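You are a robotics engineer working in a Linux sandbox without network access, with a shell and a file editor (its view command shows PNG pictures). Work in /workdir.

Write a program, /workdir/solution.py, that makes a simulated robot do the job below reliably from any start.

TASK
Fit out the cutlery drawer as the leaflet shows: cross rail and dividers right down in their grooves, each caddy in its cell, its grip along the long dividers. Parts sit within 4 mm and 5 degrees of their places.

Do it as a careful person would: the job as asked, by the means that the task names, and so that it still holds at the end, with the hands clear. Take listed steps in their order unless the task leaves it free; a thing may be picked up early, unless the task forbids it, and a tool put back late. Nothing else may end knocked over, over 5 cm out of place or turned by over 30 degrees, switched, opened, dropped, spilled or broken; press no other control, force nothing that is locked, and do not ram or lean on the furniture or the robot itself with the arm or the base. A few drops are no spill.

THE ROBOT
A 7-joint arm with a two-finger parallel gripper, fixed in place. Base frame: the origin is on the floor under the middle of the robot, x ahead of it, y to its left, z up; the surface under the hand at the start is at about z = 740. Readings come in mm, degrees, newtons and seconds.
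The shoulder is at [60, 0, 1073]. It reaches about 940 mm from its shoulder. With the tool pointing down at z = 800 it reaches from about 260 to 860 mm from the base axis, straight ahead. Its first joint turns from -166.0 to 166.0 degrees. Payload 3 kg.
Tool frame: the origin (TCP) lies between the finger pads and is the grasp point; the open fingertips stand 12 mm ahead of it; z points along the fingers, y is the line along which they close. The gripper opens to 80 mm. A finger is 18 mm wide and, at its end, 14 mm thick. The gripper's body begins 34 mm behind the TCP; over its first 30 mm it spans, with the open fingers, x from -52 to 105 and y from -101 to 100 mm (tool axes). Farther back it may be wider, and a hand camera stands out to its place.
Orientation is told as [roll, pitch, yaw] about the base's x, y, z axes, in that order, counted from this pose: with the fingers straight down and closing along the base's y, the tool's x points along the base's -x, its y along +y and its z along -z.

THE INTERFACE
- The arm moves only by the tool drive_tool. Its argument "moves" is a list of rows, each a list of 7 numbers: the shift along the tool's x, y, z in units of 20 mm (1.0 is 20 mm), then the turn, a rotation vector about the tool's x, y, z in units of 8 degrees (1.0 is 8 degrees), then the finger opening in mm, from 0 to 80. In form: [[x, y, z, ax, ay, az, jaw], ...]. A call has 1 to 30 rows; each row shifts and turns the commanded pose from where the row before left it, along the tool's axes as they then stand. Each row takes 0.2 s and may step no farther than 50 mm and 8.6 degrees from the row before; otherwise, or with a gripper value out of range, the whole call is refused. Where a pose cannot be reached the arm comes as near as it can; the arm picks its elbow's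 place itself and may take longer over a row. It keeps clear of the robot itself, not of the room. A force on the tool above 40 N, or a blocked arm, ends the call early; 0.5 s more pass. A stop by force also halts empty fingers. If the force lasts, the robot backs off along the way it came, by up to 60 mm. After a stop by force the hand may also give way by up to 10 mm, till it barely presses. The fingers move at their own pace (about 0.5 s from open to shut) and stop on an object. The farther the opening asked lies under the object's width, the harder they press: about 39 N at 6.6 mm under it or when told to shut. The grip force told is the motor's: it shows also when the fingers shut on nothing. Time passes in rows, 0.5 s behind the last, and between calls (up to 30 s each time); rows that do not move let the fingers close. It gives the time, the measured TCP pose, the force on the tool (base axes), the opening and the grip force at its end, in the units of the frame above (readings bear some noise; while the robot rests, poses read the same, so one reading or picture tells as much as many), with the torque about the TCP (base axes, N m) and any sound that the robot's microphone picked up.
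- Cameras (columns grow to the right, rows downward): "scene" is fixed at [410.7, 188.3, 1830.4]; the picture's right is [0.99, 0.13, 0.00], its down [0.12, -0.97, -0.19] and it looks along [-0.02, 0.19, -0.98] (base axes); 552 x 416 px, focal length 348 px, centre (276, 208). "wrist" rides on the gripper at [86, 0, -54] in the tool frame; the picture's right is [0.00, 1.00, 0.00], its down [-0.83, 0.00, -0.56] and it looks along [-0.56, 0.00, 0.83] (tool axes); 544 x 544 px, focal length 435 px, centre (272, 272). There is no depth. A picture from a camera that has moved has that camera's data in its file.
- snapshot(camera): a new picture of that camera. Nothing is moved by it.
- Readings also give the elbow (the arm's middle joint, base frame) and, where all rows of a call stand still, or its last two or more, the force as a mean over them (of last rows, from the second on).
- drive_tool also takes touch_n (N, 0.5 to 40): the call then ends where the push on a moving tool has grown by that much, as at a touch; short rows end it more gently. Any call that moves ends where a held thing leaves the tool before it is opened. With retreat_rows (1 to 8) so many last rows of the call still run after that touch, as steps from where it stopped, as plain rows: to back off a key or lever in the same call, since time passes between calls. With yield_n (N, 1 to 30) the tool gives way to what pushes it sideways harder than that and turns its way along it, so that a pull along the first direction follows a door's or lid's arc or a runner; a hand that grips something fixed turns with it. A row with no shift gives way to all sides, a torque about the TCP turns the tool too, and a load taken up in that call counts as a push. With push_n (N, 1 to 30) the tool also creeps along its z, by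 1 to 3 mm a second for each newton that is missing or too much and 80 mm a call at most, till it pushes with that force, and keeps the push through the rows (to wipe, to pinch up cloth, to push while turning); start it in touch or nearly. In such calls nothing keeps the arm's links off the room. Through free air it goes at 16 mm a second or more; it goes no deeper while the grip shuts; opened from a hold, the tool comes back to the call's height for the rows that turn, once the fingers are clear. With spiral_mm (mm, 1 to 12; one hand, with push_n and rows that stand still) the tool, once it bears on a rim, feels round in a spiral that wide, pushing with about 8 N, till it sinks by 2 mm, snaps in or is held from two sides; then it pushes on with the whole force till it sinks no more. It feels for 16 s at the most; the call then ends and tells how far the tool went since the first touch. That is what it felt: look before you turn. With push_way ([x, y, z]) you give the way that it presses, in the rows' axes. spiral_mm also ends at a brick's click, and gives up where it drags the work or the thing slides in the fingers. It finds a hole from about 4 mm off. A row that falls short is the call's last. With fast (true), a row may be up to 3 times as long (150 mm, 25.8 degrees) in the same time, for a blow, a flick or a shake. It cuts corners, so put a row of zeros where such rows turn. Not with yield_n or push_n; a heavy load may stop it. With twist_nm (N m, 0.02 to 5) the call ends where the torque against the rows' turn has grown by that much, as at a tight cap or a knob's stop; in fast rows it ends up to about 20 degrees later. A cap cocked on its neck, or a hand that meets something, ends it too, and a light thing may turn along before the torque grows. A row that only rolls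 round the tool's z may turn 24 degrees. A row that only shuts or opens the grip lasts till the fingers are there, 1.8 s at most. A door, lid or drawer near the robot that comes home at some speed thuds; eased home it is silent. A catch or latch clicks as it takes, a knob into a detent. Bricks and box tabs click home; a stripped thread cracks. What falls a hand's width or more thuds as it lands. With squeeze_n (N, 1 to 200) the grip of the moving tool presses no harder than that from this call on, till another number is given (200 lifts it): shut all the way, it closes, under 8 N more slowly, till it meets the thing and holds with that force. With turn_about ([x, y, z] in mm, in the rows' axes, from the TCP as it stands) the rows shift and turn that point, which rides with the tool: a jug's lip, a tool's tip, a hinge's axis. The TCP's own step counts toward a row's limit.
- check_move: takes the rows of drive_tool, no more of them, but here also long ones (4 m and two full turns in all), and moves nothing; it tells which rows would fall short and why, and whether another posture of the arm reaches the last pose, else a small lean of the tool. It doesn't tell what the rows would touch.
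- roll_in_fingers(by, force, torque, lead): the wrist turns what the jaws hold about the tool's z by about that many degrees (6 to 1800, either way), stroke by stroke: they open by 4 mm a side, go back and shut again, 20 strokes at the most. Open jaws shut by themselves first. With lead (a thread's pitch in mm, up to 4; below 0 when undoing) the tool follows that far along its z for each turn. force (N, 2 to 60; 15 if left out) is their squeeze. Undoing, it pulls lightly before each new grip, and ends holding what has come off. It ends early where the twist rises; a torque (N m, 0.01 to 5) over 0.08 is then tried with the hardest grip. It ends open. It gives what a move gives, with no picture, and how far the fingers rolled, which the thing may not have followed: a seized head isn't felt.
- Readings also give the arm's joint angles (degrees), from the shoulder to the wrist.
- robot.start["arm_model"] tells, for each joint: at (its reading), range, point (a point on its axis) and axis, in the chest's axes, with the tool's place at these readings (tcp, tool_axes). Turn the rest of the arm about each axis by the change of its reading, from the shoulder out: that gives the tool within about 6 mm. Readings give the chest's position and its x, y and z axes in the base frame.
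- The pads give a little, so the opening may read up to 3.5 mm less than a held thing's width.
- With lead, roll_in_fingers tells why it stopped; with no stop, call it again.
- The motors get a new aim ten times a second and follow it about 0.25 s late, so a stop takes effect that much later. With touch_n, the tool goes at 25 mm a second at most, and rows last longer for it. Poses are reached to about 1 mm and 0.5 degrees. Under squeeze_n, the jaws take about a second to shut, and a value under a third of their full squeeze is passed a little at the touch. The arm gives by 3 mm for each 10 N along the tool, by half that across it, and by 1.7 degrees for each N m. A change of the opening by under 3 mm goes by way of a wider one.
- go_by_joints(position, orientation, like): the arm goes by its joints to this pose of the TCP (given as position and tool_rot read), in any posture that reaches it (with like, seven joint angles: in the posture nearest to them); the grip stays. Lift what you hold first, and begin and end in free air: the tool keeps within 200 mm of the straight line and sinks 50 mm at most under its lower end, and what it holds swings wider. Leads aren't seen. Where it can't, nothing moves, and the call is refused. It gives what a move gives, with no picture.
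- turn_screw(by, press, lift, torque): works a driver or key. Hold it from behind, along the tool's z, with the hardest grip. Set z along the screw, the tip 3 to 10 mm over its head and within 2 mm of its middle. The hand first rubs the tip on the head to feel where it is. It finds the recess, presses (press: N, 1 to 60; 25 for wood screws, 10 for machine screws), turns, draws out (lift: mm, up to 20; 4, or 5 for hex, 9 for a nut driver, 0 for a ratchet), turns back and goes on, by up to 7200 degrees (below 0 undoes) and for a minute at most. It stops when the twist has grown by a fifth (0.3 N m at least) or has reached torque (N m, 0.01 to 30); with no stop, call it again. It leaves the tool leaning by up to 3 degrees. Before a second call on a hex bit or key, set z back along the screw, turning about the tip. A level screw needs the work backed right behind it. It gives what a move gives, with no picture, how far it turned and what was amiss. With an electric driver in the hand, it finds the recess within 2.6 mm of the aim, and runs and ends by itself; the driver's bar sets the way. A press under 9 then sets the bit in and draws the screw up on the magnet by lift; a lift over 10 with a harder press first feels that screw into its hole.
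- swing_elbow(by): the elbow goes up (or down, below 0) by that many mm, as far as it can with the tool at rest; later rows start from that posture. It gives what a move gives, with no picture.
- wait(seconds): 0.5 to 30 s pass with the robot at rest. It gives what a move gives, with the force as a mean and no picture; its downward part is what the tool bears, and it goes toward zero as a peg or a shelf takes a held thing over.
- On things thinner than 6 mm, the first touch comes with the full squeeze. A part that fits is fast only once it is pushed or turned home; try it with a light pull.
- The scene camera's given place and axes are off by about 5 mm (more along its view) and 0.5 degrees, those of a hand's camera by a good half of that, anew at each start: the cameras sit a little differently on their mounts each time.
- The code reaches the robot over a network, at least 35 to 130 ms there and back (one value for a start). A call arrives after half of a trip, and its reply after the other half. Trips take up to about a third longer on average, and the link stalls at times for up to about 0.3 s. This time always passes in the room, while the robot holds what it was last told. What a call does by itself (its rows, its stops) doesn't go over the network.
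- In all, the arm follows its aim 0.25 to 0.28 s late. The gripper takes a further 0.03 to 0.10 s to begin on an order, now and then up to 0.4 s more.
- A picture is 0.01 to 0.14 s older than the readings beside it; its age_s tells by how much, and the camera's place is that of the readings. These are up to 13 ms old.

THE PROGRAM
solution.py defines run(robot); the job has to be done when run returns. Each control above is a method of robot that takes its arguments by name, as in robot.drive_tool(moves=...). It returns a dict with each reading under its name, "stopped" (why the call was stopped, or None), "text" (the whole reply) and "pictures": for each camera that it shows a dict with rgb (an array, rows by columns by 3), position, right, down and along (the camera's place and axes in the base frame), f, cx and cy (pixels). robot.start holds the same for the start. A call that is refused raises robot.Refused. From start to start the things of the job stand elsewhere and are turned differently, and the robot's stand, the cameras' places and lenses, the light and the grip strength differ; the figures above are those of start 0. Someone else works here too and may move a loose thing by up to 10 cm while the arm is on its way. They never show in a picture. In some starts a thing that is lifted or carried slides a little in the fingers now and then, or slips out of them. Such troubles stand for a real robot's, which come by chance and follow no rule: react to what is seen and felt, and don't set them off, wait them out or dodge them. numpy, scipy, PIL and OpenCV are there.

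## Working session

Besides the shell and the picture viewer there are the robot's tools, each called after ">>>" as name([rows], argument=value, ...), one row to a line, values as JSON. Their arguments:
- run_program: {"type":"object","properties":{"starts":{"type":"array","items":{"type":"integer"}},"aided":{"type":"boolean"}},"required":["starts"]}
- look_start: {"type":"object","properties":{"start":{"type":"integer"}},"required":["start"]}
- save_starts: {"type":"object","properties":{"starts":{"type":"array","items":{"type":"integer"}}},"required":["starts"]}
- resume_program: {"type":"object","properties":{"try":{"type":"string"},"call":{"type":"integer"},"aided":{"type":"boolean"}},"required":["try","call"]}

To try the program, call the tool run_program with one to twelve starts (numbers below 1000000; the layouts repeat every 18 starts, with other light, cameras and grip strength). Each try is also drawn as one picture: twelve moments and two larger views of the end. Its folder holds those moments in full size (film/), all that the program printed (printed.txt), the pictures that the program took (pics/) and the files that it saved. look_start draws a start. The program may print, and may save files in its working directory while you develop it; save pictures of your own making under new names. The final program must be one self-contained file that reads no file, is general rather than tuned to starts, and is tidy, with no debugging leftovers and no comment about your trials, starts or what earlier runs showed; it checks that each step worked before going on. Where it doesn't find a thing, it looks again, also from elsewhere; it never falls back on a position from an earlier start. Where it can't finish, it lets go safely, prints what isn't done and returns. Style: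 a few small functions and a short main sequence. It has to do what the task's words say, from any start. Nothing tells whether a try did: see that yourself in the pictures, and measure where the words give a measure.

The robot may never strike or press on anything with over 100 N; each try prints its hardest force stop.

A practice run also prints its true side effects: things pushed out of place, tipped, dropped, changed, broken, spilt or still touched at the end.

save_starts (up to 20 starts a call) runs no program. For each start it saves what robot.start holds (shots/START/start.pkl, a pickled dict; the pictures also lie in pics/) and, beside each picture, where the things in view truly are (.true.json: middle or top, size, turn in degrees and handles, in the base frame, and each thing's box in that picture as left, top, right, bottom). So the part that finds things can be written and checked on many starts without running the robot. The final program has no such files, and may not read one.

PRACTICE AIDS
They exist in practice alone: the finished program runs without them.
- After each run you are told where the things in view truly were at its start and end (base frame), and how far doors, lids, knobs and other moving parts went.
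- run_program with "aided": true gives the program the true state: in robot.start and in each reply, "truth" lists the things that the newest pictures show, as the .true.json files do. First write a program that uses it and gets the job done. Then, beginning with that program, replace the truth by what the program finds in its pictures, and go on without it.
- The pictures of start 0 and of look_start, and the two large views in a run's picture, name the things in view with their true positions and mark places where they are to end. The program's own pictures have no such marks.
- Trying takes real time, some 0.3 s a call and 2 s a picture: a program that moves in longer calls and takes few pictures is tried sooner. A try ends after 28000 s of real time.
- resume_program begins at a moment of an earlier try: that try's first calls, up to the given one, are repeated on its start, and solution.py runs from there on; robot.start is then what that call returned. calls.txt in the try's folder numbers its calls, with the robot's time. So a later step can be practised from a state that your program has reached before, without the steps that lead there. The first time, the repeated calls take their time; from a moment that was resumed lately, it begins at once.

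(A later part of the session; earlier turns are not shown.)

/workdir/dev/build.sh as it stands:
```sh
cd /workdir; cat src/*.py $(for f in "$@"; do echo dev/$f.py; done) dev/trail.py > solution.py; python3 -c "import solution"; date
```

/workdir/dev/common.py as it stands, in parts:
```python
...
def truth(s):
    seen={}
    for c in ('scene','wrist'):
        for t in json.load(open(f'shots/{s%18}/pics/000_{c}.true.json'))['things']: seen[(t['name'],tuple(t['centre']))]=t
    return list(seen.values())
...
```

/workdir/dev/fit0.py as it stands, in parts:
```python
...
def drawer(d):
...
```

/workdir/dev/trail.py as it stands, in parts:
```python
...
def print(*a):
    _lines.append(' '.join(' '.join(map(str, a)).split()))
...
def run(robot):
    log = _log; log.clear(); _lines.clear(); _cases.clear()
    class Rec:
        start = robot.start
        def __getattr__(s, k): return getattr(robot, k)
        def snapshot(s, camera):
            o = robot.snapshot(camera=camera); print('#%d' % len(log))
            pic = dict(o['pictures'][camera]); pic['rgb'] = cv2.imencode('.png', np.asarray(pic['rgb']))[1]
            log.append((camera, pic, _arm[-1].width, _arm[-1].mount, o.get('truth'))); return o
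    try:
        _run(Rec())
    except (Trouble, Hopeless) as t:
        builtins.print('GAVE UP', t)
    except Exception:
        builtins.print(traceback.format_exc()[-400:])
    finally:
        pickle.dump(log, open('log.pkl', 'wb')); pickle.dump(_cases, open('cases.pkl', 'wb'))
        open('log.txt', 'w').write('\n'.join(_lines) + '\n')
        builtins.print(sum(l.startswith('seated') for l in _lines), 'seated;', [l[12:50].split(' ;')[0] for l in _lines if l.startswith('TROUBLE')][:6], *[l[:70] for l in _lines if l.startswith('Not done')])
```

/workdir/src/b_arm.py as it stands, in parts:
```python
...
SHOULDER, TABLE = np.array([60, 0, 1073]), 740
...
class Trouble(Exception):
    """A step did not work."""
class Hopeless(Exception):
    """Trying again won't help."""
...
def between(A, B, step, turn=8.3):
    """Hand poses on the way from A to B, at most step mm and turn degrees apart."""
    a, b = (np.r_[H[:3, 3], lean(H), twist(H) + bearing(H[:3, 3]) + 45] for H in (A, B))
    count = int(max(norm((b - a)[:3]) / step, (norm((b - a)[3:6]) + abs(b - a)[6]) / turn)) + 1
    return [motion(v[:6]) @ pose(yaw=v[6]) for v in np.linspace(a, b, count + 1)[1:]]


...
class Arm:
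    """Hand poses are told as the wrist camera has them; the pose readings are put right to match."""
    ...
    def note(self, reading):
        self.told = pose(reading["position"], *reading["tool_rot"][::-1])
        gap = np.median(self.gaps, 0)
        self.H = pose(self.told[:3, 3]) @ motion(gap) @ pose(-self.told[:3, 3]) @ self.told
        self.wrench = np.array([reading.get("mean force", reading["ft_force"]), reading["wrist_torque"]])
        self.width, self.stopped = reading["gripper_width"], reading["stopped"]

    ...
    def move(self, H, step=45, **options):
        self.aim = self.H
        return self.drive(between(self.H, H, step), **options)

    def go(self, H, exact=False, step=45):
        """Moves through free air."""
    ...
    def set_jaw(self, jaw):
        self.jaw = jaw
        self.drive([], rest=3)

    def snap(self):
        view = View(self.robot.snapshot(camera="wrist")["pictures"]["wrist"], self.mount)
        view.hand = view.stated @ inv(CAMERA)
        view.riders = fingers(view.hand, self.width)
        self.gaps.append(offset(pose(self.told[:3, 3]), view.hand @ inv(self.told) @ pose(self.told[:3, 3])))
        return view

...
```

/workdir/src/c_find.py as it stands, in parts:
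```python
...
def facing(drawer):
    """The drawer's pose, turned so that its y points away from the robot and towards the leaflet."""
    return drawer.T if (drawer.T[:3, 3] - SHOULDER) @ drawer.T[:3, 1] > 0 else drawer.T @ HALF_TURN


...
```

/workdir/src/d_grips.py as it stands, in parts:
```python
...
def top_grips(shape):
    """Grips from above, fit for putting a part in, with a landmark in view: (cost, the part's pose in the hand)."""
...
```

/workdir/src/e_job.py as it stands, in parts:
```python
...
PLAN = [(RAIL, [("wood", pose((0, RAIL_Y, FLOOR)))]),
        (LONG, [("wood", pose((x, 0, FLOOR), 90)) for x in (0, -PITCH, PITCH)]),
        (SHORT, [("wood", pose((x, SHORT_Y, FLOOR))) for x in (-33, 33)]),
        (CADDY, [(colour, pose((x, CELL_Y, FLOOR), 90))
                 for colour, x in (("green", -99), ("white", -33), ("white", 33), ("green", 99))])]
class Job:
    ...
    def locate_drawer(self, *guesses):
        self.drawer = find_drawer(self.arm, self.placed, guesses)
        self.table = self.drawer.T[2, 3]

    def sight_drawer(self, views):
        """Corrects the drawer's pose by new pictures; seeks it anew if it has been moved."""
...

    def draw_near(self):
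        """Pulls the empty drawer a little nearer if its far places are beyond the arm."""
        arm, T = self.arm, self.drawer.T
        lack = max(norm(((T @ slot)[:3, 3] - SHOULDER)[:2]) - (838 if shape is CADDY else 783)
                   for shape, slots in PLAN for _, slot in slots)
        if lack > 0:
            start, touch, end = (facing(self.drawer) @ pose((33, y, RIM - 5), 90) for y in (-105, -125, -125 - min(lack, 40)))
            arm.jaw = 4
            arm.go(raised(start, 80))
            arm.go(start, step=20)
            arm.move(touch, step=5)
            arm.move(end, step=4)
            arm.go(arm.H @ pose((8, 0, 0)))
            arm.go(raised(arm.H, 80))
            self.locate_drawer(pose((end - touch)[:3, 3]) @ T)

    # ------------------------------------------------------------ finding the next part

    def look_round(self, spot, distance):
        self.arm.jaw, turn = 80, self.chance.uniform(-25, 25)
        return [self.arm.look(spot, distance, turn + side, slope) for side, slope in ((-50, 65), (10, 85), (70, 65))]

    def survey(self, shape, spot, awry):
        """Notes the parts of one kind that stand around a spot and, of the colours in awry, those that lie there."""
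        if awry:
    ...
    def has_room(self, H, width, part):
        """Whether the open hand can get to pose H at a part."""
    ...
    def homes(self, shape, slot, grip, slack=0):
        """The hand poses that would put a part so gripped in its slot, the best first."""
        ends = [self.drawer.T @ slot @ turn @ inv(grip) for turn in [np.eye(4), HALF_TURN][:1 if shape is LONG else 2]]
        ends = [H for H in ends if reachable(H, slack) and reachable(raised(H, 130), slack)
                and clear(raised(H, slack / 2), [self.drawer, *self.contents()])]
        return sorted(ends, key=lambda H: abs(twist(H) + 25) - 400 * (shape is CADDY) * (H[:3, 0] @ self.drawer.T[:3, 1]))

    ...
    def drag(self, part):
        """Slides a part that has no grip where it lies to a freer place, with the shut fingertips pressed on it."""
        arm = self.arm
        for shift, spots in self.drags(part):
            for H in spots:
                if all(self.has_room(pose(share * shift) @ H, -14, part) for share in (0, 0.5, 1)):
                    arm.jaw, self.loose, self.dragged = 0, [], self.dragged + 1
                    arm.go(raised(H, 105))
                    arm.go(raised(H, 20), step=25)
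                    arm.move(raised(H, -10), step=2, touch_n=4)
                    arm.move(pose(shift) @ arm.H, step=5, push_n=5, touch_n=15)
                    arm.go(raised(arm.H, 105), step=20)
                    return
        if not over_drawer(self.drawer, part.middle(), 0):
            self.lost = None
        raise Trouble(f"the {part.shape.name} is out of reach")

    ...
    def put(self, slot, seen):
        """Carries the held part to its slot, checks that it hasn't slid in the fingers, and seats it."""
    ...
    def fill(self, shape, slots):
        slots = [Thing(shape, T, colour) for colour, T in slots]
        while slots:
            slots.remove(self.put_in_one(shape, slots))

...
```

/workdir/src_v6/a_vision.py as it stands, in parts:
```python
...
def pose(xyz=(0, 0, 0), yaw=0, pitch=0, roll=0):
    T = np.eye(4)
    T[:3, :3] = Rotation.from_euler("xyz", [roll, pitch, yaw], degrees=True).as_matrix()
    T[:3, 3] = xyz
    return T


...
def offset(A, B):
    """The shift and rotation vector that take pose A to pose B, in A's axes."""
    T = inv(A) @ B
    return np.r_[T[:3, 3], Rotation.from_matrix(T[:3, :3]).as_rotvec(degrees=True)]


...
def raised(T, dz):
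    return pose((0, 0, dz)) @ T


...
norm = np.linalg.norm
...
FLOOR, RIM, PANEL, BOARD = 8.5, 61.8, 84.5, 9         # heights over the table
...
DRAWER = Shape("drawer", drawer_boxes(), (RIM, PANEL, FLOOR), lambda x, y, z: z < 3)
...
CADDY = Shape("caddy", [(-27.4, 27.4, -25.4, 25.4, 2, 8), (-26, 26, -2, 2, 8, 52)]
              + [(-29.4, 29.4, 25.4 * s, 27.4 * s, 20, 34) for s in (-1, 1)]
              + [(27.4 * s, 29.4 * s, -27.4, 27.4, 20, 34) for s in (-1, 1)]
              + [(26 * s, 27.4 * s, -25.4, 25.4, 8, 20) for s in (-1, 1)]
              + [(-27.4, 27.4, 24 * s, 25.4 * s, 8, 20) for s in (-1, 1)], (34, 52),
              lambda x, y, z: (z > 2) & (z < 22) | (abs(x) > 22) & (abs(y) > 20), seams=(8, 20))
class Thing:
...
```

```bash
cd /workdir; cat > /tmp/lack.py <<'E'
exec(open('dev/common.py').read())
class Stub: pass
def job_for(DT,placed):
    j=Job.__new__(Job); j.drawer=Thing(DRAWER,DT); j.table=DT[2,3]; j.placed=list(placed); j.loose=[]; j.bumps=[]; return j
def lack(T): return max(norm(((T @ slot)[:3, 3] - SHOULDER)[:2]) - (838 if shape is CADDY else 783) for shape, slots in PLAN for _, slot in slots)
D={}
for s in range(18):
    d=[t for t in truth(s) if 'drawer box' in t['name']][0]; D[s]=pose((*d['centre'][:2],740),d['yaw'])@pose((0,25,0)); print(s,round(lack(D[s]),1),end='; ')
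print()
every=[(sh,T) for sh,slots in PLAN for _,T in slots]
for pull in (40,35,30,25,20,10):
    T=D[7]@pose((0,-pull,0)); row=[]
    for k,(sh,slot) in enumerate(every):
        j=job_for(T,[Thing(*e) for e in every[:k]]); g=[c for c,grip in top_grips(sh) if j.homes(sh,slot,grip)]
        row.append((len(g),int(min(g,default=99))))
    print(pull,round(lack(T),1),row)
E
python3 /tmp/lack.py; grep -h -A1 -B1 pulled runs/0{18_start7,22_start25,30_start7,39_start43}/log.txt | grep -v '^#' | cut -c1-120
```

```text
0 -67.2; 1 -14.4; 2 -112.6; 3 -150.5; 4 -212.1; 5 -104.6; 6 -196.1; 7 41.9; 8 -164.5; 9 -128.2; 10 -175.7; 11 -69.4; 12 -154.0; 13 -177.9; 14 -52.3; 15 -185.6; 16 -59.9; 17 -24.3; 
40 4.0 [(1186, -18), (741, -22), (668, -22), (760, -22), (38, -17), (38, -17), (8, 4), (24, -4), (32, -8), (40, -12)]
35 8.7 [(1186, -18), (728, -22), (648, -22), (748, -22), (38, -17), (38, -17), (4, 13), (16, 0), (32, -8), (32, -8)]
30 13.5 [(1082, -18), (704, -22), (629, -22), (732, -22), (38, -17), (38, -17), (0, 99), (16, 0), (24, -4), (32, -8)]
25 18.2 [(750, -14), (688, -22), (612, -22), (719, -22), (36, -17), (38, -17), (0, 99), (12, 4), (24, -4), (32, -8)]
20 22.9 [(468, -5), (670, -22), (589, -22), (704, -22), (38, -17), (38, -17), (0, 99), (8, 4), (16, 0), (24, -4)]
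10 32.4 [(0, 99), (632, -22), (551, -22), (669, -22), (38, -17), (38, -17), (0, 99), (0, 99), (12, 4), (16, 0)]
drawer 0.88114476 [452.5 642.2 741.5] -44.90190695648588 mount [ 2. 3.5 1. 0.1 -0.1 0. ]
pulled 40.87339467984896 [ 4.6 4.3 2.3 0.1 0.1 -0.1] None
--
drawer 0.8694045 [453.6 642.4 741.7] -44.76495790253344 mount [-1.4 2. -3.1 -0. -0.2 0.1]
pulled 41.384081078583336 [ 3.6 4. 2.1 0. 0. -0.1] None
--
drawer 0.89070773 [452.5 642.3 741.2] -44.8772714269027 mount [ 2. 3.3 1.3 0.1 -0.1 0. ]
pulled 40.88861601196379 [ 3.8 3.4 1.9 0. 0. -0.1] None
--
drawer 0.85 [431. 615.1 741.9] -46.32 mount [-0.3 0.9 -2.9 -0.1 0.5 -0.1]
pulled [ 3.6 -36.4 2.4 0. 0. -1.1]
```

```bash
cd /workdir; python3 - <<'E'
s=open('src/e_job.py').read()
a=s.index('    def draw_near(self'); b=s.index('    # ------------------------------------------------------------ finding the next part')
new='''    def pull_drawer(self, length):
        """Pulls the drawer towards the robot by its near wall, unless a look from over it shows it elsewhere."""
        arm, before = self.arm, self.drawer.T
        start, touch, end = (facing(self.drawer) @ pose((33, y, RIM - 5), 90) for y in (-105, -125, -125 - length))
        arm.jaw = 4
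        arm.go(raised(start, 80))
        self.sight_drawer([arm.snap()])
        if norm(offset(before, self.drawer.T)) < 6:
            if arm.move(start, step=5, touch_n=5):
                arm.move(touch, step=5)
                arm.move(end, step=4)
                arm.move(arm.H @ pose((8, 0, 0)))
            arm.go(raised(arm.H, 80))
            self.locate_drawer(pose((end - touch)[:3, 3]) @ before)

    def draw_near(self):
        """Brings the empty drawer a little nearer if its far places are beyond the arm."""
        for _ in range(6):
            lack = max(norm(((self.drawer.T @ slot)[:3, 3] - SHOULDER)[:2]) - (846 if shape is CADDY else 791)
                       for shape, slots in PLAN for _, slot in slots)
            if lack < 0:
                return
            self.pull_drawer(min(lack + 10, 44))
        raise Hopeless("the drawer is out of reach")

'''
open('src/e_job.py','w').write(s[:a]+new+s[b:])
E
cat > dev/pull.py <<'E'


def run(robot):
    job = Job(Arm(robot)); job.locate_drawer(); job.draw_near()
E
sh dev/build.sh pull; grep -A14 "no turn" runs/040_start54/log.txt | grep -v '^#' | head -5 | cut -c1-250; python3 dev/dump.py 040_start54 /tmp/a.png 3 0.6 49 50 57 65 66 73
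```

```text
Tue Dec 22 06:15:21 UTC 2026
no turn
stop stopped in row 12: the force on the tool changed by as much as was asked; the commanded po [-0.8 -1.2 -0.5]
stop stopped in row 5: the force on the tool passed its limit at 40 N (the readings are from af [0.2 0.2 0.5]
dragged to [210.7 -47.3 135.2 0.1 -0.1 90.2]
drawer 0.86 [-0.2 -0. 0. 0. 0. 0. ]
131
```

>>> run_program(starts=[61,43], aided=true)

```text
start 61: the program ran to its end; ended at 54 s after 28 calls; force stops 0; side effects: none; picture: runs/041_start61/film.png
truly, at the start (base frame, mm): cutlery drawer box middle [436.0, 625.0, 782.0], turned -45.0 degrees; notched cross rail middle [240.0, 758.0, 774.0], turned 52.0 degrees; long divider middle [122.0, 851.0, 774.0], turned 52.0 degrees; long divider middle [162.0, 820.0, 774.0], turned 52.0 degrees; long divider middle [201.0, 789.0, 774.0], turned 52.0 degrees; short divider middle [510.0, 311.0, 774.0], turned 43.0 degrees; short divider middle [564.0, 252.0, 774.0], turned 43.0 degrees; green caddy middle [587.0, 370.0, 775.0], turned 112.0 degrees; white caddy middle [659.0, 281.0, 775.0], turned -132.0 degrees; white caddy middle [622.0, 511.0, 775.0], turned 146.0 degrees; green caddy middle [716.0, 338.0, 775.0], turned 120.0 degrees; cutlery drawer parts board middle [614.0, 353.0, 752.0], turned -47.0 degrees
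truly, at the end (base frame, mm): cutlery drawer box middle [409.0, 594.0, 782.0], turned -47.0 degrees; notched cross rail middle [240.0, 758.0, 774.0], turned 52.0 degrees; long divider middle [122.0, 851.0, 774.0], turned 52.0 degrees; long divider middle [162.0, 820.0, 774.0], turned 52.0 degrees; short divider middle [510.0, 311.0, 774.0], turned 43.0 degrees; short divider middle [564.0, 252.0, 774.0], turned 43.0 degrees; green caddy middle [587.0, 370.0, 775.0], turned 112.0 degrees; white caddy middle [659.0, 281.0, 775.0], turned -132.0 degrees; white caddy middle [622.0, 511.0, 775.0], turned 146.0 degrees; green caddy middle [716.0, 338.0, 775.0], turned 120.0 degrees; cutlery drawer leaflet middle [624.0, 906.0, 873.0], turned -45.0 degrees; cutlery drawer parts board middle [181.0, 805.0, 752.0], turned -38.0 degrees; cutlery drawer parts board middle [614.0, 353.0, 752.0], turned -47.0 degrees
0 seated; []

start 43: the program ran to its end; ended at 56 s after 28 calls; force stops 0; side effects: none; picture: runs/041_start43/film.png
truly, at the start (base frame, mm): cutlery drawer box middle [436.0, 625.0, 782.0], turned -45.0 degrees; notched cross rail middle [240.0, 758.0, 774.0], turned 52.0 degrees; long divider middle [122.0, 851.0, 774.0], turned 52.0 degrees; long divider middle [162.0, 820.0, 774.0], turned 52.0 degrees; long divider middle [201.0, 789.0, 774.0], turned 52.0 degrees; short divider middle [510.0, 311.0, 774.0], turned 43.0 degrees; short divider middle [564.0, 252.0, 774.0], turned 43.0 degrees; green caddy middle [587.0, 370.0, 775.0], turned 112.0 degrees; white caddy middle [659.0, 281.0, 775.0], turned -132.0 degrees; white caddy middle [622.0, 511.0, 775.0], turned 146.0 degrees; green caddy middle [716.0, 338.0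, 775.0], turned 120.0 degrees
truly, at the end (base frame, mm): cutlery drawer box middle [408.0, 594.0, 782.0], turned -47.0 degrees; notched cross rail middle [240.0, 758.0, 774.0], turned 52.0 degrees; long divider middle [122.0, 851.0, 774.0], turned 52.0 degrees; long divider middle [162.0, 820.0, 774.0], turned 52.0 degrees; long divider middle [201.0, 789.0, 774.0], turned 52.0 degrees; short divider middle [510.0, 311.0, 774.0], turned 43.0 degrees; short divider middle [564.0, 252.0, 774.0], turned 43.0 degrees; green caddy middle [587.0, 370.0, 775.0], turned 112.0 degrees; white caddy middle [659.0, 281.0, 775.0], turned -132.0 degrees; white caddy middle [622.0, 511.0, 775.0], turned 146.0 degrees; green caddy middle [716.0, 338.0, 775.0], turned 120.0 degrees; cutlery drawer leaflet middle [624.0, 906.0, 873.0], turned -45.0 degrees; cutlery drawer parts board middle [181.0, 805.0, 752.0], turned -38.0 degrees; cutlery drawer parts board middle [614.0, 353.0, 752.0], turned -47.0 degrees
0 seated; []
```

View /tmp/a.png

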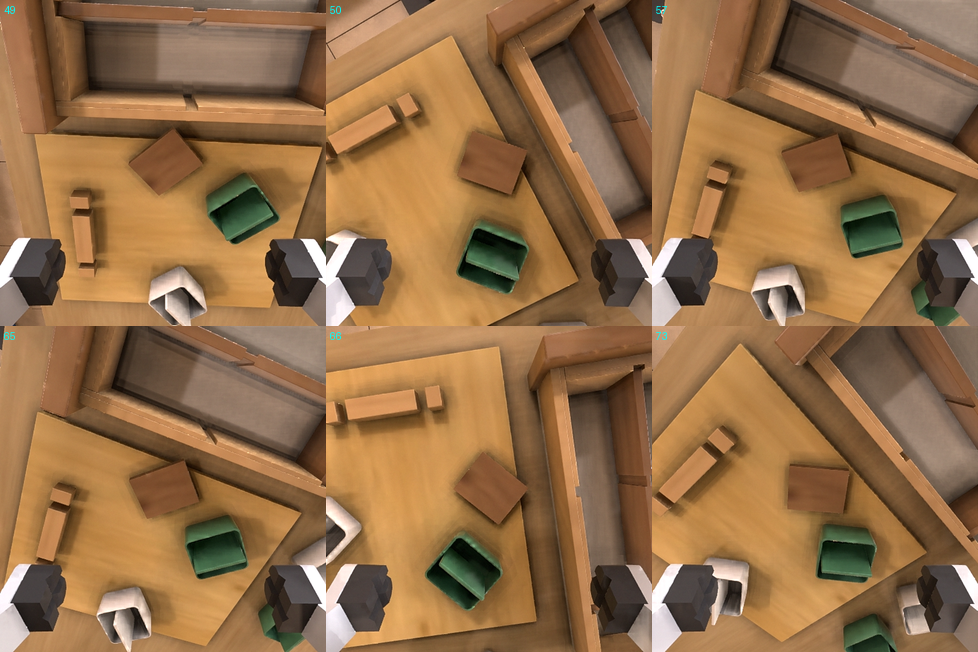

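```bash
cd /workdir; python3 - <<'E'
def sub(f,a,b):
    p=f'src/{f}.py'; s=open(p).read(); assert s.count(a)==1,(f,a,s.count(a)); open(p,'w').write(s.replace(a,b))
sub('e_job',"self.has_room(pose(share * shift) @ H, -14, part)","self.has_room(pose(share * shift - [0, 0, 4]) @ H, -14, part)")
E
cat > dev/pull.py <<'E'


def run(robot):
    job = Job(Arm(robot)); job.drawer = Thing(DRAWER, pose((452.6, 642.8, 738.9), -44.73)); job.table = 739
    builtins.print([t['centre'] for t in robot.start['truth'] if 'drawer box' in t['name']])
    job.draw_near()
E
sh dev/build.sh pull; cat > /tmp/x.py <<'E'
E
sed -n 1,14p runs/040_start61/calls.txt | tr '\n' ';'
```

```text
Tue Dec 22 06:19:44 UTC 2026
1 0.1 s snapshot;2 5.6 s drive_tool;3 5.7 s snapshot;4 9.4 s drive_tool;5 9.4 s snapshot;6 12.7 s drive_tool;7 12.8 s snapshot;8 16.2 s drive_tool;9 16.2 s snapshot;10 19.7 s drive_tool;11 19.8 s snapshot;12 26.1 s drive_tool;13 28.0 s drive_tool;14 29.8 s drive_tool;
```

>>> resume_program(try="040_start61", call=12, aided=true)

```text
start 61: the program ran to its end; ended at 43 s after 12 calls; force stops 0; side effects: none; picture: runs/042_start61/film.png
truly, at the start (base frame, mm): cutlery drawer box middle [436.0, 625.0, 782.0], turned -45.0 degrees; notched cross rail middle [240.0, 758.0, 774.0], turned 52.0 degrees; long divider middle [122.0, 851.0, 774.0], turned 52.0 degrees; long divider middle [162.0, 820.0, 774.0], turned 52.0 degrees; long divider middle [201.0, 789.0, 774.0], turned 52.0 degrees; short divider middle [510.0, 311.0, 774.0], turned 43.0 degrees; short divider middle [564.0, 252.0, 774.0], turned 43.0 degrees; green caddy middle [587.0, 370.0, 775.0], turned 112.0 degrees; white caddy middle [659.0, 281.0, 775.0], turned -132.0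 degrees; white caddy middle [622.0, 511.0, 775.0], turned 146.0 degrees; green caddy middle [716.0, 338.0, 775.0], turned 120.0 degrees; cutlery drawer parts board middle [614.0, 353.0, 752.0], turned -47.0 degrees
truly, at the end (base frame, mm): cutlery drawer box middle [422.0, 569.0, 782.0], turned -45.0 degrees; notched cross rail middle [240.0, 758.0, 774.0], turned 52.0 degrees; long divider middle [122.0, 851.0, 774.0], turned 52.0 degrees; long divider middle [162.0, 820.0, 774.0], turned 52.0 degrees; short divider middle [510.0, 311.0, 774.0], turned 43.0 degrees; short divider middle [564.0, 252.0, 774.0], turned 43.0 degrees; green caddy middle [587.0, 370.0, 775.0], turned 112.0 degrees; white caddy middle [659.0, 281.0, 775.0], turned -132.0 degrees; white caddy middle [622.0, 511.0, 775.0], turned 146.0 degrees; green caddy middle [716.0, 338.0, 775.0], turned 120.0 degrees; cutlery drawer leaflet middle [624.0, 906.0, 873.0], turned -45.0 degrees; cutlery drawer parts board middle [181.0, 805.0, 752.0], turned -38.0 degrees
[[422.0, 569.0, 782.0]]
0 seated; []
```

```bash
cd /workdir; cat > dev/drop2.py <<'E'


# experiment: let parts fall on the way, several in each try
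def run(robot):
    rng = np.random.default_rng(int(abs(robot.start['pictures']['scene']['rgb'].astype(int).sum())) % 100000)
    job = Job(Arm(robot)); arm = job.arm; put = job.put; drops = []
    def faulty(slot, seen):
        if len(job.placed) in drops or rng.random() > 0.35: return put(slot, seen)
        drops.append(len(job.placed))
        H = job.homes(job.held.shape, slot, job.held.T, slack=6)[0]
        path = between(arm.H, raised(pose(job.drawer.T[:3, :3] @ (-slot[:3, 3] * [0.5, 1, 0])) @ H, 130), 35)
        k = min(len(path), rng.integers(4, 11))
        arm.aim = arm.H
        rows = arm.rows(path[:k + 1], 2)
        for r in rows[k - 1:]: r[6] = arm.width + 3.5
        arm.note(robot.drive_tool(moves=rows)); arm.set_jaw(0)
        print('DROP', len(job.placed), k, len(path))
        raise Trouble('the drop')
    job.put = faulty
    try:
        job.locate_drawer(); job.draw_near()
        for shape, slots in PLAN: job.fill(shape, slots)
    finally:
        builtins.print('drops', drops)
E
sed -i "s/if l.startswith('TROUBLE')\]\[:6\]/if l.startswith('TROUBLE') and 'the drop' not in l and 'the drawer' not in l][:5]/; s/l\[12:50\].split(' ;')\[0\]/('slip' if 'left the tool' in l else l[12:50].split(' ;')[0])/" dev/trail.py; sh dev/build.sh drop2
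```

```text
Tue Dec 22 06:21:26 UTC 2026
```

>>> run_program(starts=[63,64,65,66,67,68,69,70,71,72,73,74], aided=true)

```text
start 63: the program ran to its end; ended at 899 s after 555 calls; force stops 0; side effects: none; picture: runs/043_start63/film.png
truly, at the start (base frame, mm): cutlery drawer box middle [272.0, 514.0, 782.0], turned -40.0 degrees; notched cross rail middle [107.0, 682.0, 774.0], turned 46.0 degrees; long divider middle [-1.0, 786.0, 774.0], turned 46.0 degrees; long divider middle [35.0, 751.0, 774.0], turned 46.0 degrees; long divider middle [71.0, 716.0, 774.0], turned 46.0 degrees; short divider middle [420.0, 216.0, 774.0], turned 51.0 degrees; short divider middle [483.0, 166.0, 774.0], turned 51.0 degrees; green caddy middle [447.0, 318.0, 775.0], turned -119.0 degrees; white caddy middle [595.0, 171.0, 775.0], turned -75.0 degrees; white caddy middle [539.0, 378.0, 775.0], turned -39.0 degrees; green caddy middle [687.0, 300.0, 775.0], turned 162.0 degrees; cutlery drawer parts board middle [518.0, 273.0, 752.0], turned -39.0 degrees
truly, at the end (base frame, mm): cutlery drawer box middle [272.0, 515.0, 782.0], turned -40.0 degrees; notched cross rail middle [331.0, 587.0, 773.0], turned 140.0 degrees; long divider middle [339.0, 492.0, 773.0], turned 50.0 degrees; long divider middle [237.0, 576.0, 773.0], turned 50.0 degrees; long divider middle [288.0, 535.0, 773.0], turned 50.0 degrees; short divider middle [237.0, 525.0, 773.0], turned 141.0 degrees; short divider middle [288.0, 483.0, 773.0], turned 140.0 degrees; green caddy middle [278.0, 678.0, 774.0], turned -40.0 degrees; white caddy middle [380.0, 593.0, 774.0], turned -40.0 degrees; white caddy middle [329.0, 636.0, 774.0], turned -40.0 degrees; green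 caddy middle [430.0, 551.0, 774.0], turned 140.0 degrees; cutlery drawer parts board middle [52.0, 734.0, 752.0], turned -44.0 degrees; cutlery drawer leaflet middle [487.0, 805.0, 873.0], turned -37.0 degrees; cutlery drawer parts board middle [518.0, 273.0, 752.0], turned -39.0 degrees
truly, parts that move: brown spares box left lid wing turns from 90 (shut) to 0 (open) degrees: 0 at the start, 0 to 0 on the way, 0 at the end; brown spares box tuck flap turns from 90 (shut) to 0 (open) degrees: -0 at the start, -0 to -0 on the way, -0 at the end; brown spares box left back ear turns from 90 (shut) to 0 (open) degrees: 0 at the start, 0 to 0 on the way, 0 at the end; brown spares box lid turns from 90 (shut) to 0 (open) degrees: -0 at the start, -0 to -0 on the way, -0 at the end
drops [2]
10 seated; []

start 64: the program ran to its end; ended at 3671 s after 1706 calls; force stops 2, the hardest at 49 N; side effects: none; picture: runs/043_start64/film.png
truly, at the start (base frame, mm): cutlery drawer box middle [347.0, 510.0, 782.0], turned 139.0 degrees; notched cross rail middle [185.0, 700.0, 774.0], turned 48.0 degrees; long divider middle [73.0, 800.0, 774.0], turned 48.0 degrees; long divider middle [110.0, 767.0, 774.0], turned 48.0 degrees; long divider middle [147.0, 733.0, 774.0], turned 48.0 degrees; short divider middle [453.0, 247.0, 774.0], turned 45.0 degrees; short divider middle [509.0, 191.0, 774.0], turned 45.0 degrees; green caddy middle [520.0, 329.0, 775.0], turned -45.0 degrees; white caddy middle [585.0, 151.0, 775.0], turned -83.0 degrees; white caddy middle [587.0, 396.0, 775.0], turned -45.0 degrees; green caddy middle [677.0, 297.0, 775.0], turned -90.0 degrees
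truly, at the end (base frame, mm): cutlery drawer box middle [355.0, 521.0, 782.0], turned 139.0 degrees; notched cross rail middle [293.0, 451.0, 773.0], turned 139.0 degrees; long divider middle [288.0, 546.0, 773.0], turned -131.0 degrees; long divider middle [388.0, 459.0, 773.0], turned -131.0 degrees; long divider middle [338.0, 502.0, 773.0], turned -131.0 degrees; short divider middle [390.0, 510.0, 773.0], turned 139.0 degrees; short divider middle [340.0, 553.0, 773.0], turned 139.0 degrees; green caddy middle [344.0, 359.0, 774.0], turned 139.0 degrees; white caddy middle [380.0, 601.0, 775.0], turned -47.0 degrees; white caddy middle [541.0, 535.0, 847.0], turned 139.0 degrees; green caddy middle [196.0, 490.0, 774.0], turned 139.0 degrees; cutlery drawer leaflet middle [560.0, 747.0, 873.0], turned -42.0 degrees; cutlery drawer parts board middle [555.0, 293.0, 752.0], turned -45.0 degrees; cutlery drawer parts board middle [126.0, 744.0, 752.0], turned -43.0 degrees
truly, parts that move: brown spares box left lid wing turns from 90 (shut) to 0 (open) degrees: 0 at the start, 0 to 0 on the way, 0 at the end; brown spares box tuck flap turns from 90 (shut) to 0 (open) degrees: -0 at the start, -0 to -0 on the way, -0 at the end
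drops [0, 1, 3, 7, 8]
GAVE UP the caddy is out of reach
8 seated; ["arm can't reach its aim", 'slip', 'arm was stopped: stopped in row 12: th', 'arm was stopped: stopped in row 2: the', 'slip']

start 65: the program ran to its end; ended at 4668 s after 1895 calls; force stops 0; side effects: none; picture: runs/043_start65/film.png
truly, at the start (base frame, mm): cutlery drawer box middle [360.0, 540.0, 782.0], turned -43.0 degrees; notched cross rail middle [197.0, 710.0, 774.0], turned 43.0 degrees; long divider middle [95.0, 819.0, 774.0], turned 43.0 degrees; long divider middle [129.0, 783.0, 774.0], turned 43.0 degrees; long divider middle [163.0, 746.0, 774.0], turned 43.0 degrees; short divider middle [460.0, 227.0, 774.0], turned 52.0 degrees; short divider middle [522.0, 177.0, 774.0], turned 52.0 degrees; green caddy middle [481.0, 317.0, 775.0], turned -14.0 degrees; white caddy middle [568.0, 235.0, 775.0], turned -130.0 degrees; white caddy middle [552.0, 433.0, 775.0], turned -82.0 degrees; green caddy middle [678.0, 356.0, 775.0], turned 168.0 degrees; cutlery drawer parts board middle [556.0, 284.0, 752.0], turned -38.0 degrees
truly, at the end (base frame, mm): cutlery drawer box middle [360.0, 540.0, 782.0], turned -43.0 degrees; notched cross rail middle [424.0, 609.0, 773.0], turned 137.0 degrees; long divider middle [329.0, 604.0, 773.0], turned 47.0 degrees; long divider middle [426.0, 514.0, 773.0], turned 47.0 degrees; long divider middle [377.0, 559.0, 773.0], turned 47.0 degrees; short divider middle [326.0, 552.0, 773.0], turned 137.0 degrees; short divider middle [374.0, 507.0, 773.0], turned 137.0 degrees; green caddy middle [375.0, 701.0, 774.0], turned -43.0 degrees; white caddy middle [423.0, 657.0, 774.0], turned -43.0 degrees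; white caddy middle [426.0, 562.0, 775.0], turned -45.0 degrees; green caddy middle [519.0, 567.0, 774.0], turned 137.0 degrees; cutlery drawer leaflet middle [646.0, 750.0, 873.0], turned -56.0 degrees; cutlery drawer parts board middle [556.0, 284.0, 752.0], turned -38.0 degrees; cutlery drawer parts board middle [146.0, 764.0, 752.0], turned -47.0 degrees
drops [2, 6]
GAVE UP a caddy won't stand
9 seated; ['long divider is out of reach', 'long divider is out of reach', 'long divider is out of reach']

start 66: the program ran to its end; ended at 1423 s after 846 calls; force stops 0; side effects: none; picture: runs/043_start66/film.png
truly, at the start (base frame, mm): cutlery drawer box middle [388.0, 424.0, 782.0], turned -46.0 degrees; notched cross rail middle [210.0, 564.0, 774.0], turned 46.0 degrees; long divider middle [103.0, 669.0, 774.0], turned 46.0 degrees; long divider middle [139.0, 634.0, 774.0], turned 46.0 degrees; long divider middle [174.0, 599.0, 774.0], turned 46.0 degrees; short divider middle [478.0, 138.0, 774.0], turned 45.0 degrees; short divider middle [534.0, 81.0, 774.0], turned 45.0 degrees; green caddy middle [541.0, 200.0, 775.0], turned -7.0 degrees; white caddy middle [610.0, 123.0, 775.0], turned -158.0 degrees; white caddy middle [651.0, 356.0, 771.0], turned 61.0 degrees; green caddy middle [752.0, 235.0, 774.0], turned 161.0 degrees; cutlery drawer parts board middle [581.0, 184.0, 752.0], turned -45.0 degrees
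truly, at the end (base frame, mm): cutlery drawer box middle [388.0, 425.0, 782.0], turned -46.0 degrees; notched cross rail middle [454.0, 490.0, 773.0], turned 134.0 degrees; long divider middle [451.0, 395.0, 773.0], turned 44.0 degrees; long divider middle [359.0, 489.0, 773.0], turned 44.0 degrees; long divider middle [406.0, 442.0, 773.0], turned 44.0 degrees; short divider middle [354.0, 438.0, 773.0], turned 135.0 degrees; short divider middle [400.0, 391.0, 773.0], turned 134.0 degrees; green caddy middle [411.0, 585.0, 774.0], turned -46.0 degrees; white caddy middle [456.0, 539.0, 774.0], turned 134.0 degrees; white caddy middle [502.0, 491.0, 774.0], turned -46.0 degrees; green caddy middle [548.0, 444.0, 774.0], turned 135.0 degrees; cutlery drawer parts board middle [158.0, 615.0, 752.0], turned -44.0 degrees; cutlery drawer leaflet middle [647.0, 628.0, 873.0], turned -45.0 degrees; cutlery drawer parts board middle [582.0, 182.0, 752.0], turned -45.0 degrees
truly, parts that move: brown spares box left lid wing turns from 90 (shut) to 0 (open) degrees: 0 at the start, 0 to 0 on the way, 0 at the end; brown spares box tuck flap turns from 90 (shut) to 0 (open) degrees: -0 at the start, -0 to -0 on the way, -0 at the end; brown spares box lid turns from 90 (shut) to 0 (open) degrees: -0 at the start, -0 to -0 on the way, -0 at the end
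drops [1, 7, 8]
10 seated; ["long divider won't go in"]

start 67: the program ran to its end; ended at 1363 s after 775 calls; force stops 0; side effects: none; picture: runs/043_start67/film.png
truly, at the start (base frame, mm): cutlery drawer box middle [283.0, 453.0, 782.0], turned -45.0 degrees; notched cross rail middle [133.0, 607.0, 774.0], turned 45.0 degrees; long divider middle [27.0, 713.0, 774.0], turned 45.0 degrees; long divider middle [62.0, 678.0, 774.0], turned 45.0 degrees; long divider middle [97.0, 643.0, 774.0], turned 45.0 degrees; short divider middle [375.0, 168.0, 774.0], turned 39.0 degrees; short divider middle [425.0, 106.0, 774.0], turned 39.0 degrees; green caddy middle [447.0, 254.0, 775.0], turned -66.0 degrees; white caddy middle [512.0, 186.0, 775.0], turned 141.0 degrees; white caddy middle [509.0, 358.0, 775.0], turned -15.0 degrees; green caddy middle [676.0, 420.0, 766.0], turned 151.0 degrees; cutlery drawer parts board middle [482.0, 203.0, 752.0], turned -51.0 degrees
truly, at the end (base frame, mm): cutlery drawer box middle [283.0, 453.0, 782.0], turned -45.0 degrees; notched cross rail middle [349.0, 519.0, 773.0], turned -45.0 degrees; long divider middle [348.0, 424.0, 773.0], turned 45.0 degrees; long divider middle [254.0, 518.0, 773.0], turned 45.0 degrees; long divider middle [300.0, 472.0, 773.0], turned 45.0 degrees; short divider middle [249.0, 466.0, 773.0], turned 135.0 degrees; short divider middle [296.0, 420.0, 773.0], turned 135.0 degrees; green caddy middle [305.0, 615.0, 774.0], turned -45.0 degrees; white caddy middle [398.0, 521.0, 774.0], turned 135.0 degrees; white caddy middle [351.0, 568.0, 774.0], turned -46.0 degrees; green caddy middle [444.0, 474.0, 774.0], turned -46.0 degrees; cutlery drawer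 parts board middle [79.0, 661.0, 752.0], turned -45.0 degrees; cutlery drawer parts board middle [482.0, 203.0, 752.0], turned -51.0 degrees; cutlery drawer leaflet middle [547.0, 710.0, 873.0], turned -43.0 degrees
truly, parts that move: brown spares box tuck flap turns from 90 (shut) to 0 (open) degrees: -0 at the start, -0 to -0 on the way, -0 at the end; brown spares box left lid wing turns from 90 (shut) to 0 (open) degrees: 0 at the start, 0 to 0 on the way, 0 at the end
drops [0, 3, 4, 9]
10 seated; []

start 68: the program ran to its end; ended at 3392 s after 1191 calls; force stops 0; side effects: none; picture: runs/043_start68/film.png
truly, at the start (base frame, mm): cutlery drawer box middle [463.0, 495.0, 782.0], turned -46.0 degrees; notched cross rail middle [309.0, 678.0, 774.0], turned 50.0 degrees; long divider middle [195.0, 776.0, 774.0], turned 50.0 degrees; long divider middle [233.0, 743.0, 774.0], turned 50.0 degrees; long divider middle [271.0, 711.0, 774.0], turned 50.0 degrees; short divider middle [541.0, 206.0, 774.0], turned 42.0 degrees; short divider middle [594.0, 146.0, 774.0], turned 42.0 degrees; green caddy middle [578.0, 293.0, 775.0], turned -93.0 degrees; white caddy middle [724.0, 129.0, 773.0], turned 180.0 degrees; white caddy middle [653.0, 378.0, 775.0], turned -107.0 degrees; green caddy middle [840.0, 401.0, 766.0], turned 48.0 degrees; cutlery drawer parts board middle [646.0, 245.0, 752.0], turned -48.0 degrees
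truly, at the end (base frame, mm): cutlery drawer box middle [463.0, 495.0, 782.0], turned -46.0 degrees; notched cross rail middle [529.0, 560.0, 773.0], turned 134.0 degrees; long divider middle [434.0, 559.0, 773.0], turned 44.0 degrees; long divider middle [480.0, 513.0, 773.0], turned 44.0 degrees; long divider middle [353.0, 630.0, 744.0], turned 48.0 degrees; short divider middle [541.0, 206.0, 774.0], turned 42.0 degrees; short divider middle [594.0, 146.0, 774.0], turned 42.0 degrees; green caddy middle [578.0, 293.0, 775.0], turned -93.0 degrees; white caddy middle [724.0, 129.0, 773.0], turned 180.0 degrees; white caddy middle [653.0, 378.0, 775.0], turned -107.0 degrees; green caddy middle [840.0, 401.0, 766.0], turned 48.0 degrees; cutlery drawer parts board middle [246.0, 736.0, 752.0], turned -42.0 degrees; cutlery drawer leaflet middle [736.0, 687.0, 873.0], turned -33.0 degrees
drops [1, 2]
GAVE UP the long divider is out of reach
3 seated; ['long divider is out of reach', 'long divider is out of reach', 'long divider is out of reach', 'long divider is out of reach', 'long divider is out of reach']

start 69: the program ran to its end; ended at 1849 s after 857 calls; force stops 2, the hardest at 40 N; side effects: none; picture: runs/043_start69/film.png
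truly, at the start (base frame, mm): cutlery drawer box middle [369.0, 399.0, 782.0], turned -44.0 degrees; notched cross rail middle [174.0, 526.0, 774.0], turned 48.0 degrees; long divider middle [63.0, 626.0, 774.0], turned 48.0 degrees; long divider middle [100.0, 593.0, 774.0], turned 48.0 degrees; long divider middle [137.0, 559.0, 774.0], turned 48.0 degrees; short divider middle [470.0, 78.0, 774.0], turned 53.0 degrees; short divider middle [534.0, 29.0, 774.0], turned 53.0 degrees; green caddy middle [545.0, 164.0, 775.0], turned -113.0 degrees; white caddy middle [601.0, 98.0, 775.0], turned 35.0 degrees; white caddy middle [614.0, 312.0, 772.0], turned -96.0 degrees; green caddy middle [716.0, 138.0, 775.0], turned -57.0 degrees; cutlery drawer parts board middle [566.0, 137.0, 752.0], turned -37.0 degrees
truly, at the end (base frame, mm): cutlery drawer box middle [369.0, 399.0, 782.0], turned -44.0 degrees; notched cross rail middle [434.0, 466.0, 773.0], turned 136.0 degrees; long divider middle [434.0, 372.0, 773.0], turned 46.0 degrees; long divider middle [339.0, 464.0, 773.0], turned 46.0 degrees; long divider middle [387.0, 417.0, 773.0], turned 46.0 degrees; short divider middle [335.0, 412.0, 773.0], turned 136.0 degrees; short divider middle [429.0, 319.0, 752.0], turned -140.0 degrees; green caddy middle [545.0, 164.0, 775.0], turned -113.0 degrees; white caddy middle [601.0, 98.0, 775.0], turned 35.0 degrees; white caddy middle [614.0, 312.0, 772.0], turned -96.0 degrees; green caddy middle [716.0, 138.0, 775.0], turned -57.0 degrees; cutlery drawer parts board middle [566.0, 137.0, 752.0], turned -37.0 degrees; cutlery drawer leaflet middle [613.0, 584.0, 873.0], turned -43.0 degrees
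drops [5]
GAVE UP the short divider is out of reach
5 seated; ['slip', 'fingers missed the short divider', 'short divider is out of reach', 'short divider is out of reach', 'short divider is out of reach']

start 70: the program ran to its end; ended at 1578 s after 882 calls; force stops 0; side effects: cd long0 is still touched; picture: runs/043_start70/film.png
truly, at the start (base frame, mm): cutlery drawer box middle [418.0, 519.0, 782.0], turned -40.0 degrees; notched cross rail middle [271.0, 709.0, 774.0], turned 43.0 degrees; long divider middle [169.0, 820.0, 774.0], turned 43.0 degrees; long divider middle [203.0, 783.0, 774.0], turned 43.0 degrees; long divider middle [237.0, 746.0, 774.0], turned 43.0 degrees; short divider middle [532.0, 234.0, 774.0], turned 46.0 degrees; short divider middle [589.0, 178.0, 774.0], turned 46.0 degrees; green caddy middle [598.0, 316.0, 775.0], turned -44.0 degrees; white caddy middle [665.0, 178.0, 775.0], turned -75.0 degrees; white caddy middle [659.0, 405.0, 775.0], turned 14.0 degrees; green caddy middle [711.0, 272.0, 775.0], turned -60.0 degrees; cutlery drawer parts board middle [634.0, 281.0, 752.0], turned -44.0 degrees
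truly, at the end (base frame, mm): cutlery drawer box middle [418.0, 520.0, 782.0], turned -40.0 degrees; notched cross rail middle [478.0, 591.0, 773.0], turned 140.0 degrees; long divider middle [415.0, 500.0, 1098.0], turned -29.0 degrees; long divider middle [434.0, 539.0, 773.0], turned 50.0 degrees; long divider middle [281.0, 620.0, 799.0], turned 139.0 degrees; short divider middle [532.0, 234.0, 774.0], turned 46.0 degrees; short divider middle [589.0, 178.0, 774.0], turned 46.0 degrees; green caddy middle [598.0, 316.0, 775.0], turned -44.0 degrees; white caddy middle [665.0, 178.0, 775.0], turned -75.0 degrees; white caddy middle [659.0, 405.0, 775.0], turned 14.0 degrees; green caddy middle [711.0, 272.0, 775.0], turned -60.0 degrees
drops [0, 1, 2]
GAVE UP the arm can't reach its aim
2 seated; ["cross rail won't go in", 'slip', "long divider can't be set down", "long divider can't be set down", 'slip']

start 71: the program ran to its end; ended at 1275 s after 750 calls; force stops 0; side effects: none; picture: runs/043_start71/film.png
truly, at the start (base frame, mm): cutlery drawer box middle [400.0, 567.0, 782.0], turned -47.0 degrees; notched cross rail middle [244.0, 725.0, 774.0], turned 44.0 degrees; long divider middle [139.0, 832.0, 774.0], turned 44.0 degrees; long divider middle [174.0, 796.0, 774.0], turned 44.0 degrees; long divider middle [209.0, 761.0, 774.0], turned 44.0 degrees; short divider middle [503.0, 248.0, 774.0], turned 42.0 degrees; short divider middle [557.0, 189.0, 774.0], turned 42.0 degrees; green caddy middle [588.0, 298.0, 775.0], turned -70.0 degrees; white caddy middle [689.0, 213.0, 775.0], turned 17.0 degrees; white caddy middle [637.0, 438.0, 775.0], turned -86.0 degrees; green caddy middle [741.0, 310.0, 775.0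], turned -175.0 degrees
truly, at the end (base frame, mm): cutlery drawer box middle [399.0, 568.0, 782.0], turned -47.0 degrees; notched cross rail middle [467.0, 631.0, 773.0], turned 133.0 degrees; long divider middle [463.0, 536.0, 773.0], turned 43.0 degrees; long divider middle [373.0, 632.0, 773.0], turned 43.0 degrees; long divider middle [417.0, 585.0, 773.0], turned 43.0 degrees; short divider middle [366.0, 581.0, 773.0], turned -47.0 degrees; short divider middle [411.0, 533.0, 773.0], turned 133.0 degrees; green caddy middle [424.0, 726.0, 774.0], turned 133.0 degrees; white caddy middle [517.0, 631.0, 774.0], turned -47.0 degrees; white caddy middle [470.0, 678.0, 774.0], turned 133.0 degrees; green caddy middle [560.0, 582.0, 774.0], turned -47.0 degrees; cutlery drawer parts board middle [191.0, 779.0, 752.0], turned -46.0 degrees; cutlery drawer leaflet middle [606.0, 826.0, 873.0], turned -44.0 degrees; cutlery drawer parts board middle [608.0, 289.0, 752.0], turned -48.0 degrees
truly, parts that move: brown spares box left lid wing turns from 90 (shut) to 0 (open) degrees: 0 at the start, 0 to 0 on the way, 0 at the end; brown spares box tuck flap turns from 90 (shut) to 0 (open) degrees: -0 at the start, -0 to -0 on the way, -0 at the end; brown spares box left back ear turns from 90 (shut) to 0 (open) degrees: 0 at the start, 0 to 0 on the way, 0 at the end; brown spares box lid turns from 90 (shut) to 0 (open) degrees: -0 at the start, -0 to -0 on the way, -0 at the end
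drops [4, 7, 8, 9]
10 seated; ["arm can't reach its aim", "arm can't reach its aim"]

start 72: the program ran to its end; ended at 3629 s after 1252 calls; force stops 0; side effects: none; picture: runs/043_start72/film.png
truly, at the start (base frame, mm): cutlery drawer box middle [462.0, 475.0, 782.0], turned -45.0 degrees; notched cross rail middle [290.0, 646.0, 774.0], turned 53.0 degrees; long divider middle [170.0, 736.0, 774.0], turned 53.0 degrees; long divider middle [210.0, 706.0, 774.0], turned 53.0 degrees; long divider middle [250.0, 676.0, 774.0], turned 53.0 degrees; short divider middle [555.0, 203.0, 774.0], turned 44.0 degrees; short divider middle [611.0, 146.0, 774.0], turned 44.0 degrees; green caddy middle [669.0, 337.0, 775.0], turned 175.0 degrees; white caddy middle [726.0, 196.0, 775.0], turned 82.0 degrees; white caddy middle [760.0, 450.0, 766.0], turned -161.0 degrees; green caddy middle [829.0, 388.0, 766.0], turned -144.0 degrees; cutlery drawer parts board middle [230.0, 691.0, 752.0], turned -37.0 degrees
truly, at the end (base frame, mm): cutlery drawer box middle [460.0, 472.0, 782.0], turned -44.0 degrees; notched cross rail middle [525.0, 539.0, 773.0], turned 136.0 degrees; long divider middle [430.0, 536.0, 773.0], turned 46.0 degrees; long divider middle [478.0, 490.0, 773.0], turned 46.0 degrees; long divider middle [350.0, 603.0, 744.0], turned 48.0 degrees; short divider middle [555.0, 203.0, 774.0], turned 44.0 degrees; short divider middle [611.0, 146.0, 774.0], turned 44.0 degrees; green caddy middle [669.0, 337.0, 775.0], turned 175.0 degrees; white caddy middle [726.0, 196.0, 775.0], turned 82.0 degrees; white caddy middle [760.0, 450.0, 766.0], turned -161.0 degrees; green caddy middle [829.0, 388.0, 766.0], turned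 -144.0 degrees; cutlery drawer parts board middle [221.0, 700.0, 752.0], turned -37.0 degrees; cutlery drawer leaflet middle [672.0, 761.0, 873.0], turned -50.0 degrees
drops [1, 2]
GAVE UP the long divider is out of reach
3 seated; ['long divider is out of reach', 'long divider is out of reach', 'long divider is out of reach', 'long divider is out of reach', 'long divider is out of reach']

start 73: the program ran to its end; ended at 3254 s after 1503 calls; force stops 3, the hardest at 56 N; side effects: none; picture: runs/043_start73/film.png
truly, at the start (base frame, mm): cutlery drawer box middle [398.0, 582.0, 782.0], turned -44.0 degrees; notched cross rail middle [189.0, 701.0, 774.0], turned 47.0 degrees; long divider middle [80.0, 804.0, 774.0], turned 47.0 degrees; long divider middle [116.0, 770.0, 774.0], turned 47.0 degrees; long divider middle [153.0, 736.0, 774.0], turned 47.0 degrees; short divider middle [509.0, 261.0, 774.0], turned 37.0 degrees; short divider middle [557.0, 198.0, 774.0], turned 37.0 degrees; green caddy middle [587.0, 333.0, 775.0], turned -53.0 degrees; white caddy middle [711.0, 187.0, 772.0], turned 20.0 degrees; white caddy middle [662.0, 390.0, 775.0], turned -53.0 degrees; green caddy middle [786.0, 304.0, 775.0], turned -177.0 degrees; cutlery drawer parts board middle [617.0, 293.0, 752.0], turned -53.0 degrees
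truly, at the end (base frame, mm): cutlery drawer box middle [398.0, 582.0, 782.0], turned -44.0 degrees; notched cross rail middle [463.0, 649.0, 773.0], turned 136.0 degrees; long divider middle [463.0, 555.0, 773.0], turned 46.0 degrees; long divider middle [368.0, 646.0, 773.0], turned 46.0 degrees; long divider middle [415.0, 600.0, 773.0], turned 46.0 degrees; short divider middle [485.0, 534.0, 752.0], turned -132.0 degrees; short divider middle [363.0, 595.0, 773.0], turned 135.0 degrees; green caddy middle [587.0, 332.0, 775.0], turned -53.0 degrees; white caddy middle [712.0, 187.0, 772.0], turned 20.0 degrees; white caddy middle [659.0, 393.0, 775.0], turned -49.0 degrees; green caddy middle [789.0, 304.0, 775.0], turned -178.0 degrees; cutlery drawer parts board middle [618.0, 292.0, 752.0], turned -53.0 degrees; cutlery drawer leaflet middle [635.0, 807.0, 873.0], turned -41.0 degrees
truly, parts that move: brown spares box left lid wing turns from 90 (shut) to 0 (open) degrees: 0 at the start, 0 to 0 on the way, 0 at the end; brown spares box tuck flap turns from 90 (shut) to 0 (open) degrees: -0 at the start, -0 to -0 on the way, -0 at the end
drops [4]
GAVE UP the short divider is out of reach
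5 seated; ['short divider is out of reach', 'short divider is out of reach', 'fingers missed the short divider', 'fingers missed the short divider', 'fingers missed the short divider']

start 74: the program ran to its end; ended at 1060 s after 541 calls; force stops 26, the hardest at 56 N; side effects: cd long2 is still touched; picture: runs/043_start74/film.png
truly, at the start (base frame, mm): cutlery drawer box middle [472.0, 503.0, 782.0], turned 131.0 degrees; notched cross rail middle [276.0, 651.0, 774.0], turned 51.0 degrees; long divider middle [160.0, 746.0, 774.0], turned 51.0 degrees; long divider middle [198.0, 714.0, 774.0], turned 51.0 degrees; long divider middle [237.0, 683.0, 774.0], turned 51.0 degrees; short divider middle [559.0, 212.0, 774.0], turned 45.0 degrees; short divider middle [615.0, 156.0, 774.0], turned 45.0 degrees; green caddy middle [626.0, 294.0, 775.0], turned -45.0 degrees; white caddy middle [696.0, 223.0, 775.0], turned -45.0 degrees; white caddy middle [701.0, 393.0, 775.0], turned -140.0 degrees; green caddy middle [775.0, 249.0, 775.0], turned -135.0 degrees
truly, at the end (base frame, mm): cutlery drawer box middle [480.0, 502.0, 782.0], turned 134.0 degrees; notched cross rail middle [412.0, 438.0, 773.0], turned 134.0 degrees; long divider middle [154.0, 749.0, 774.0], turned 49.0 degrees; long divider middle [192.0, 716.0, 774.0], turned 49.0 degrees; long divider middle [268.0, 488.0, 843.0], turned -44.0 degrees; short divider middle [559.0, 212.0, 774.0], turned 45.0 degrees; short divider middle [615.0, 156.0, 774.0], turned 45.0 degrees; green caddy middle [626.0, 294.0, 775.0], turned -45.0 degrees; white caddy middle [696.0, 223.0, 775.0], turned -45.0 degrees; white caddy middle [701.0, 393.0, 775.0], turned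 -140.0 degrees; green caddy middle [775.0, 249.0, 775.0], turned -135.0 degrees; cutlery drawer parts board middle [211.0, 700.0, 752.0], turned -41.0 degrees
drops [1]
GAVE UP the arm was stopped: stopped in row 12: the force on the tool passed its limit at 40 N (the readings are from after the stop); the commanded pose is now the measured one
1 seated; ['slip', 'slip', "arm can't reach its aim", 'arm was stopped: stopped in row 9: the', 'arm was stopped: stopped in row 11: th']
```

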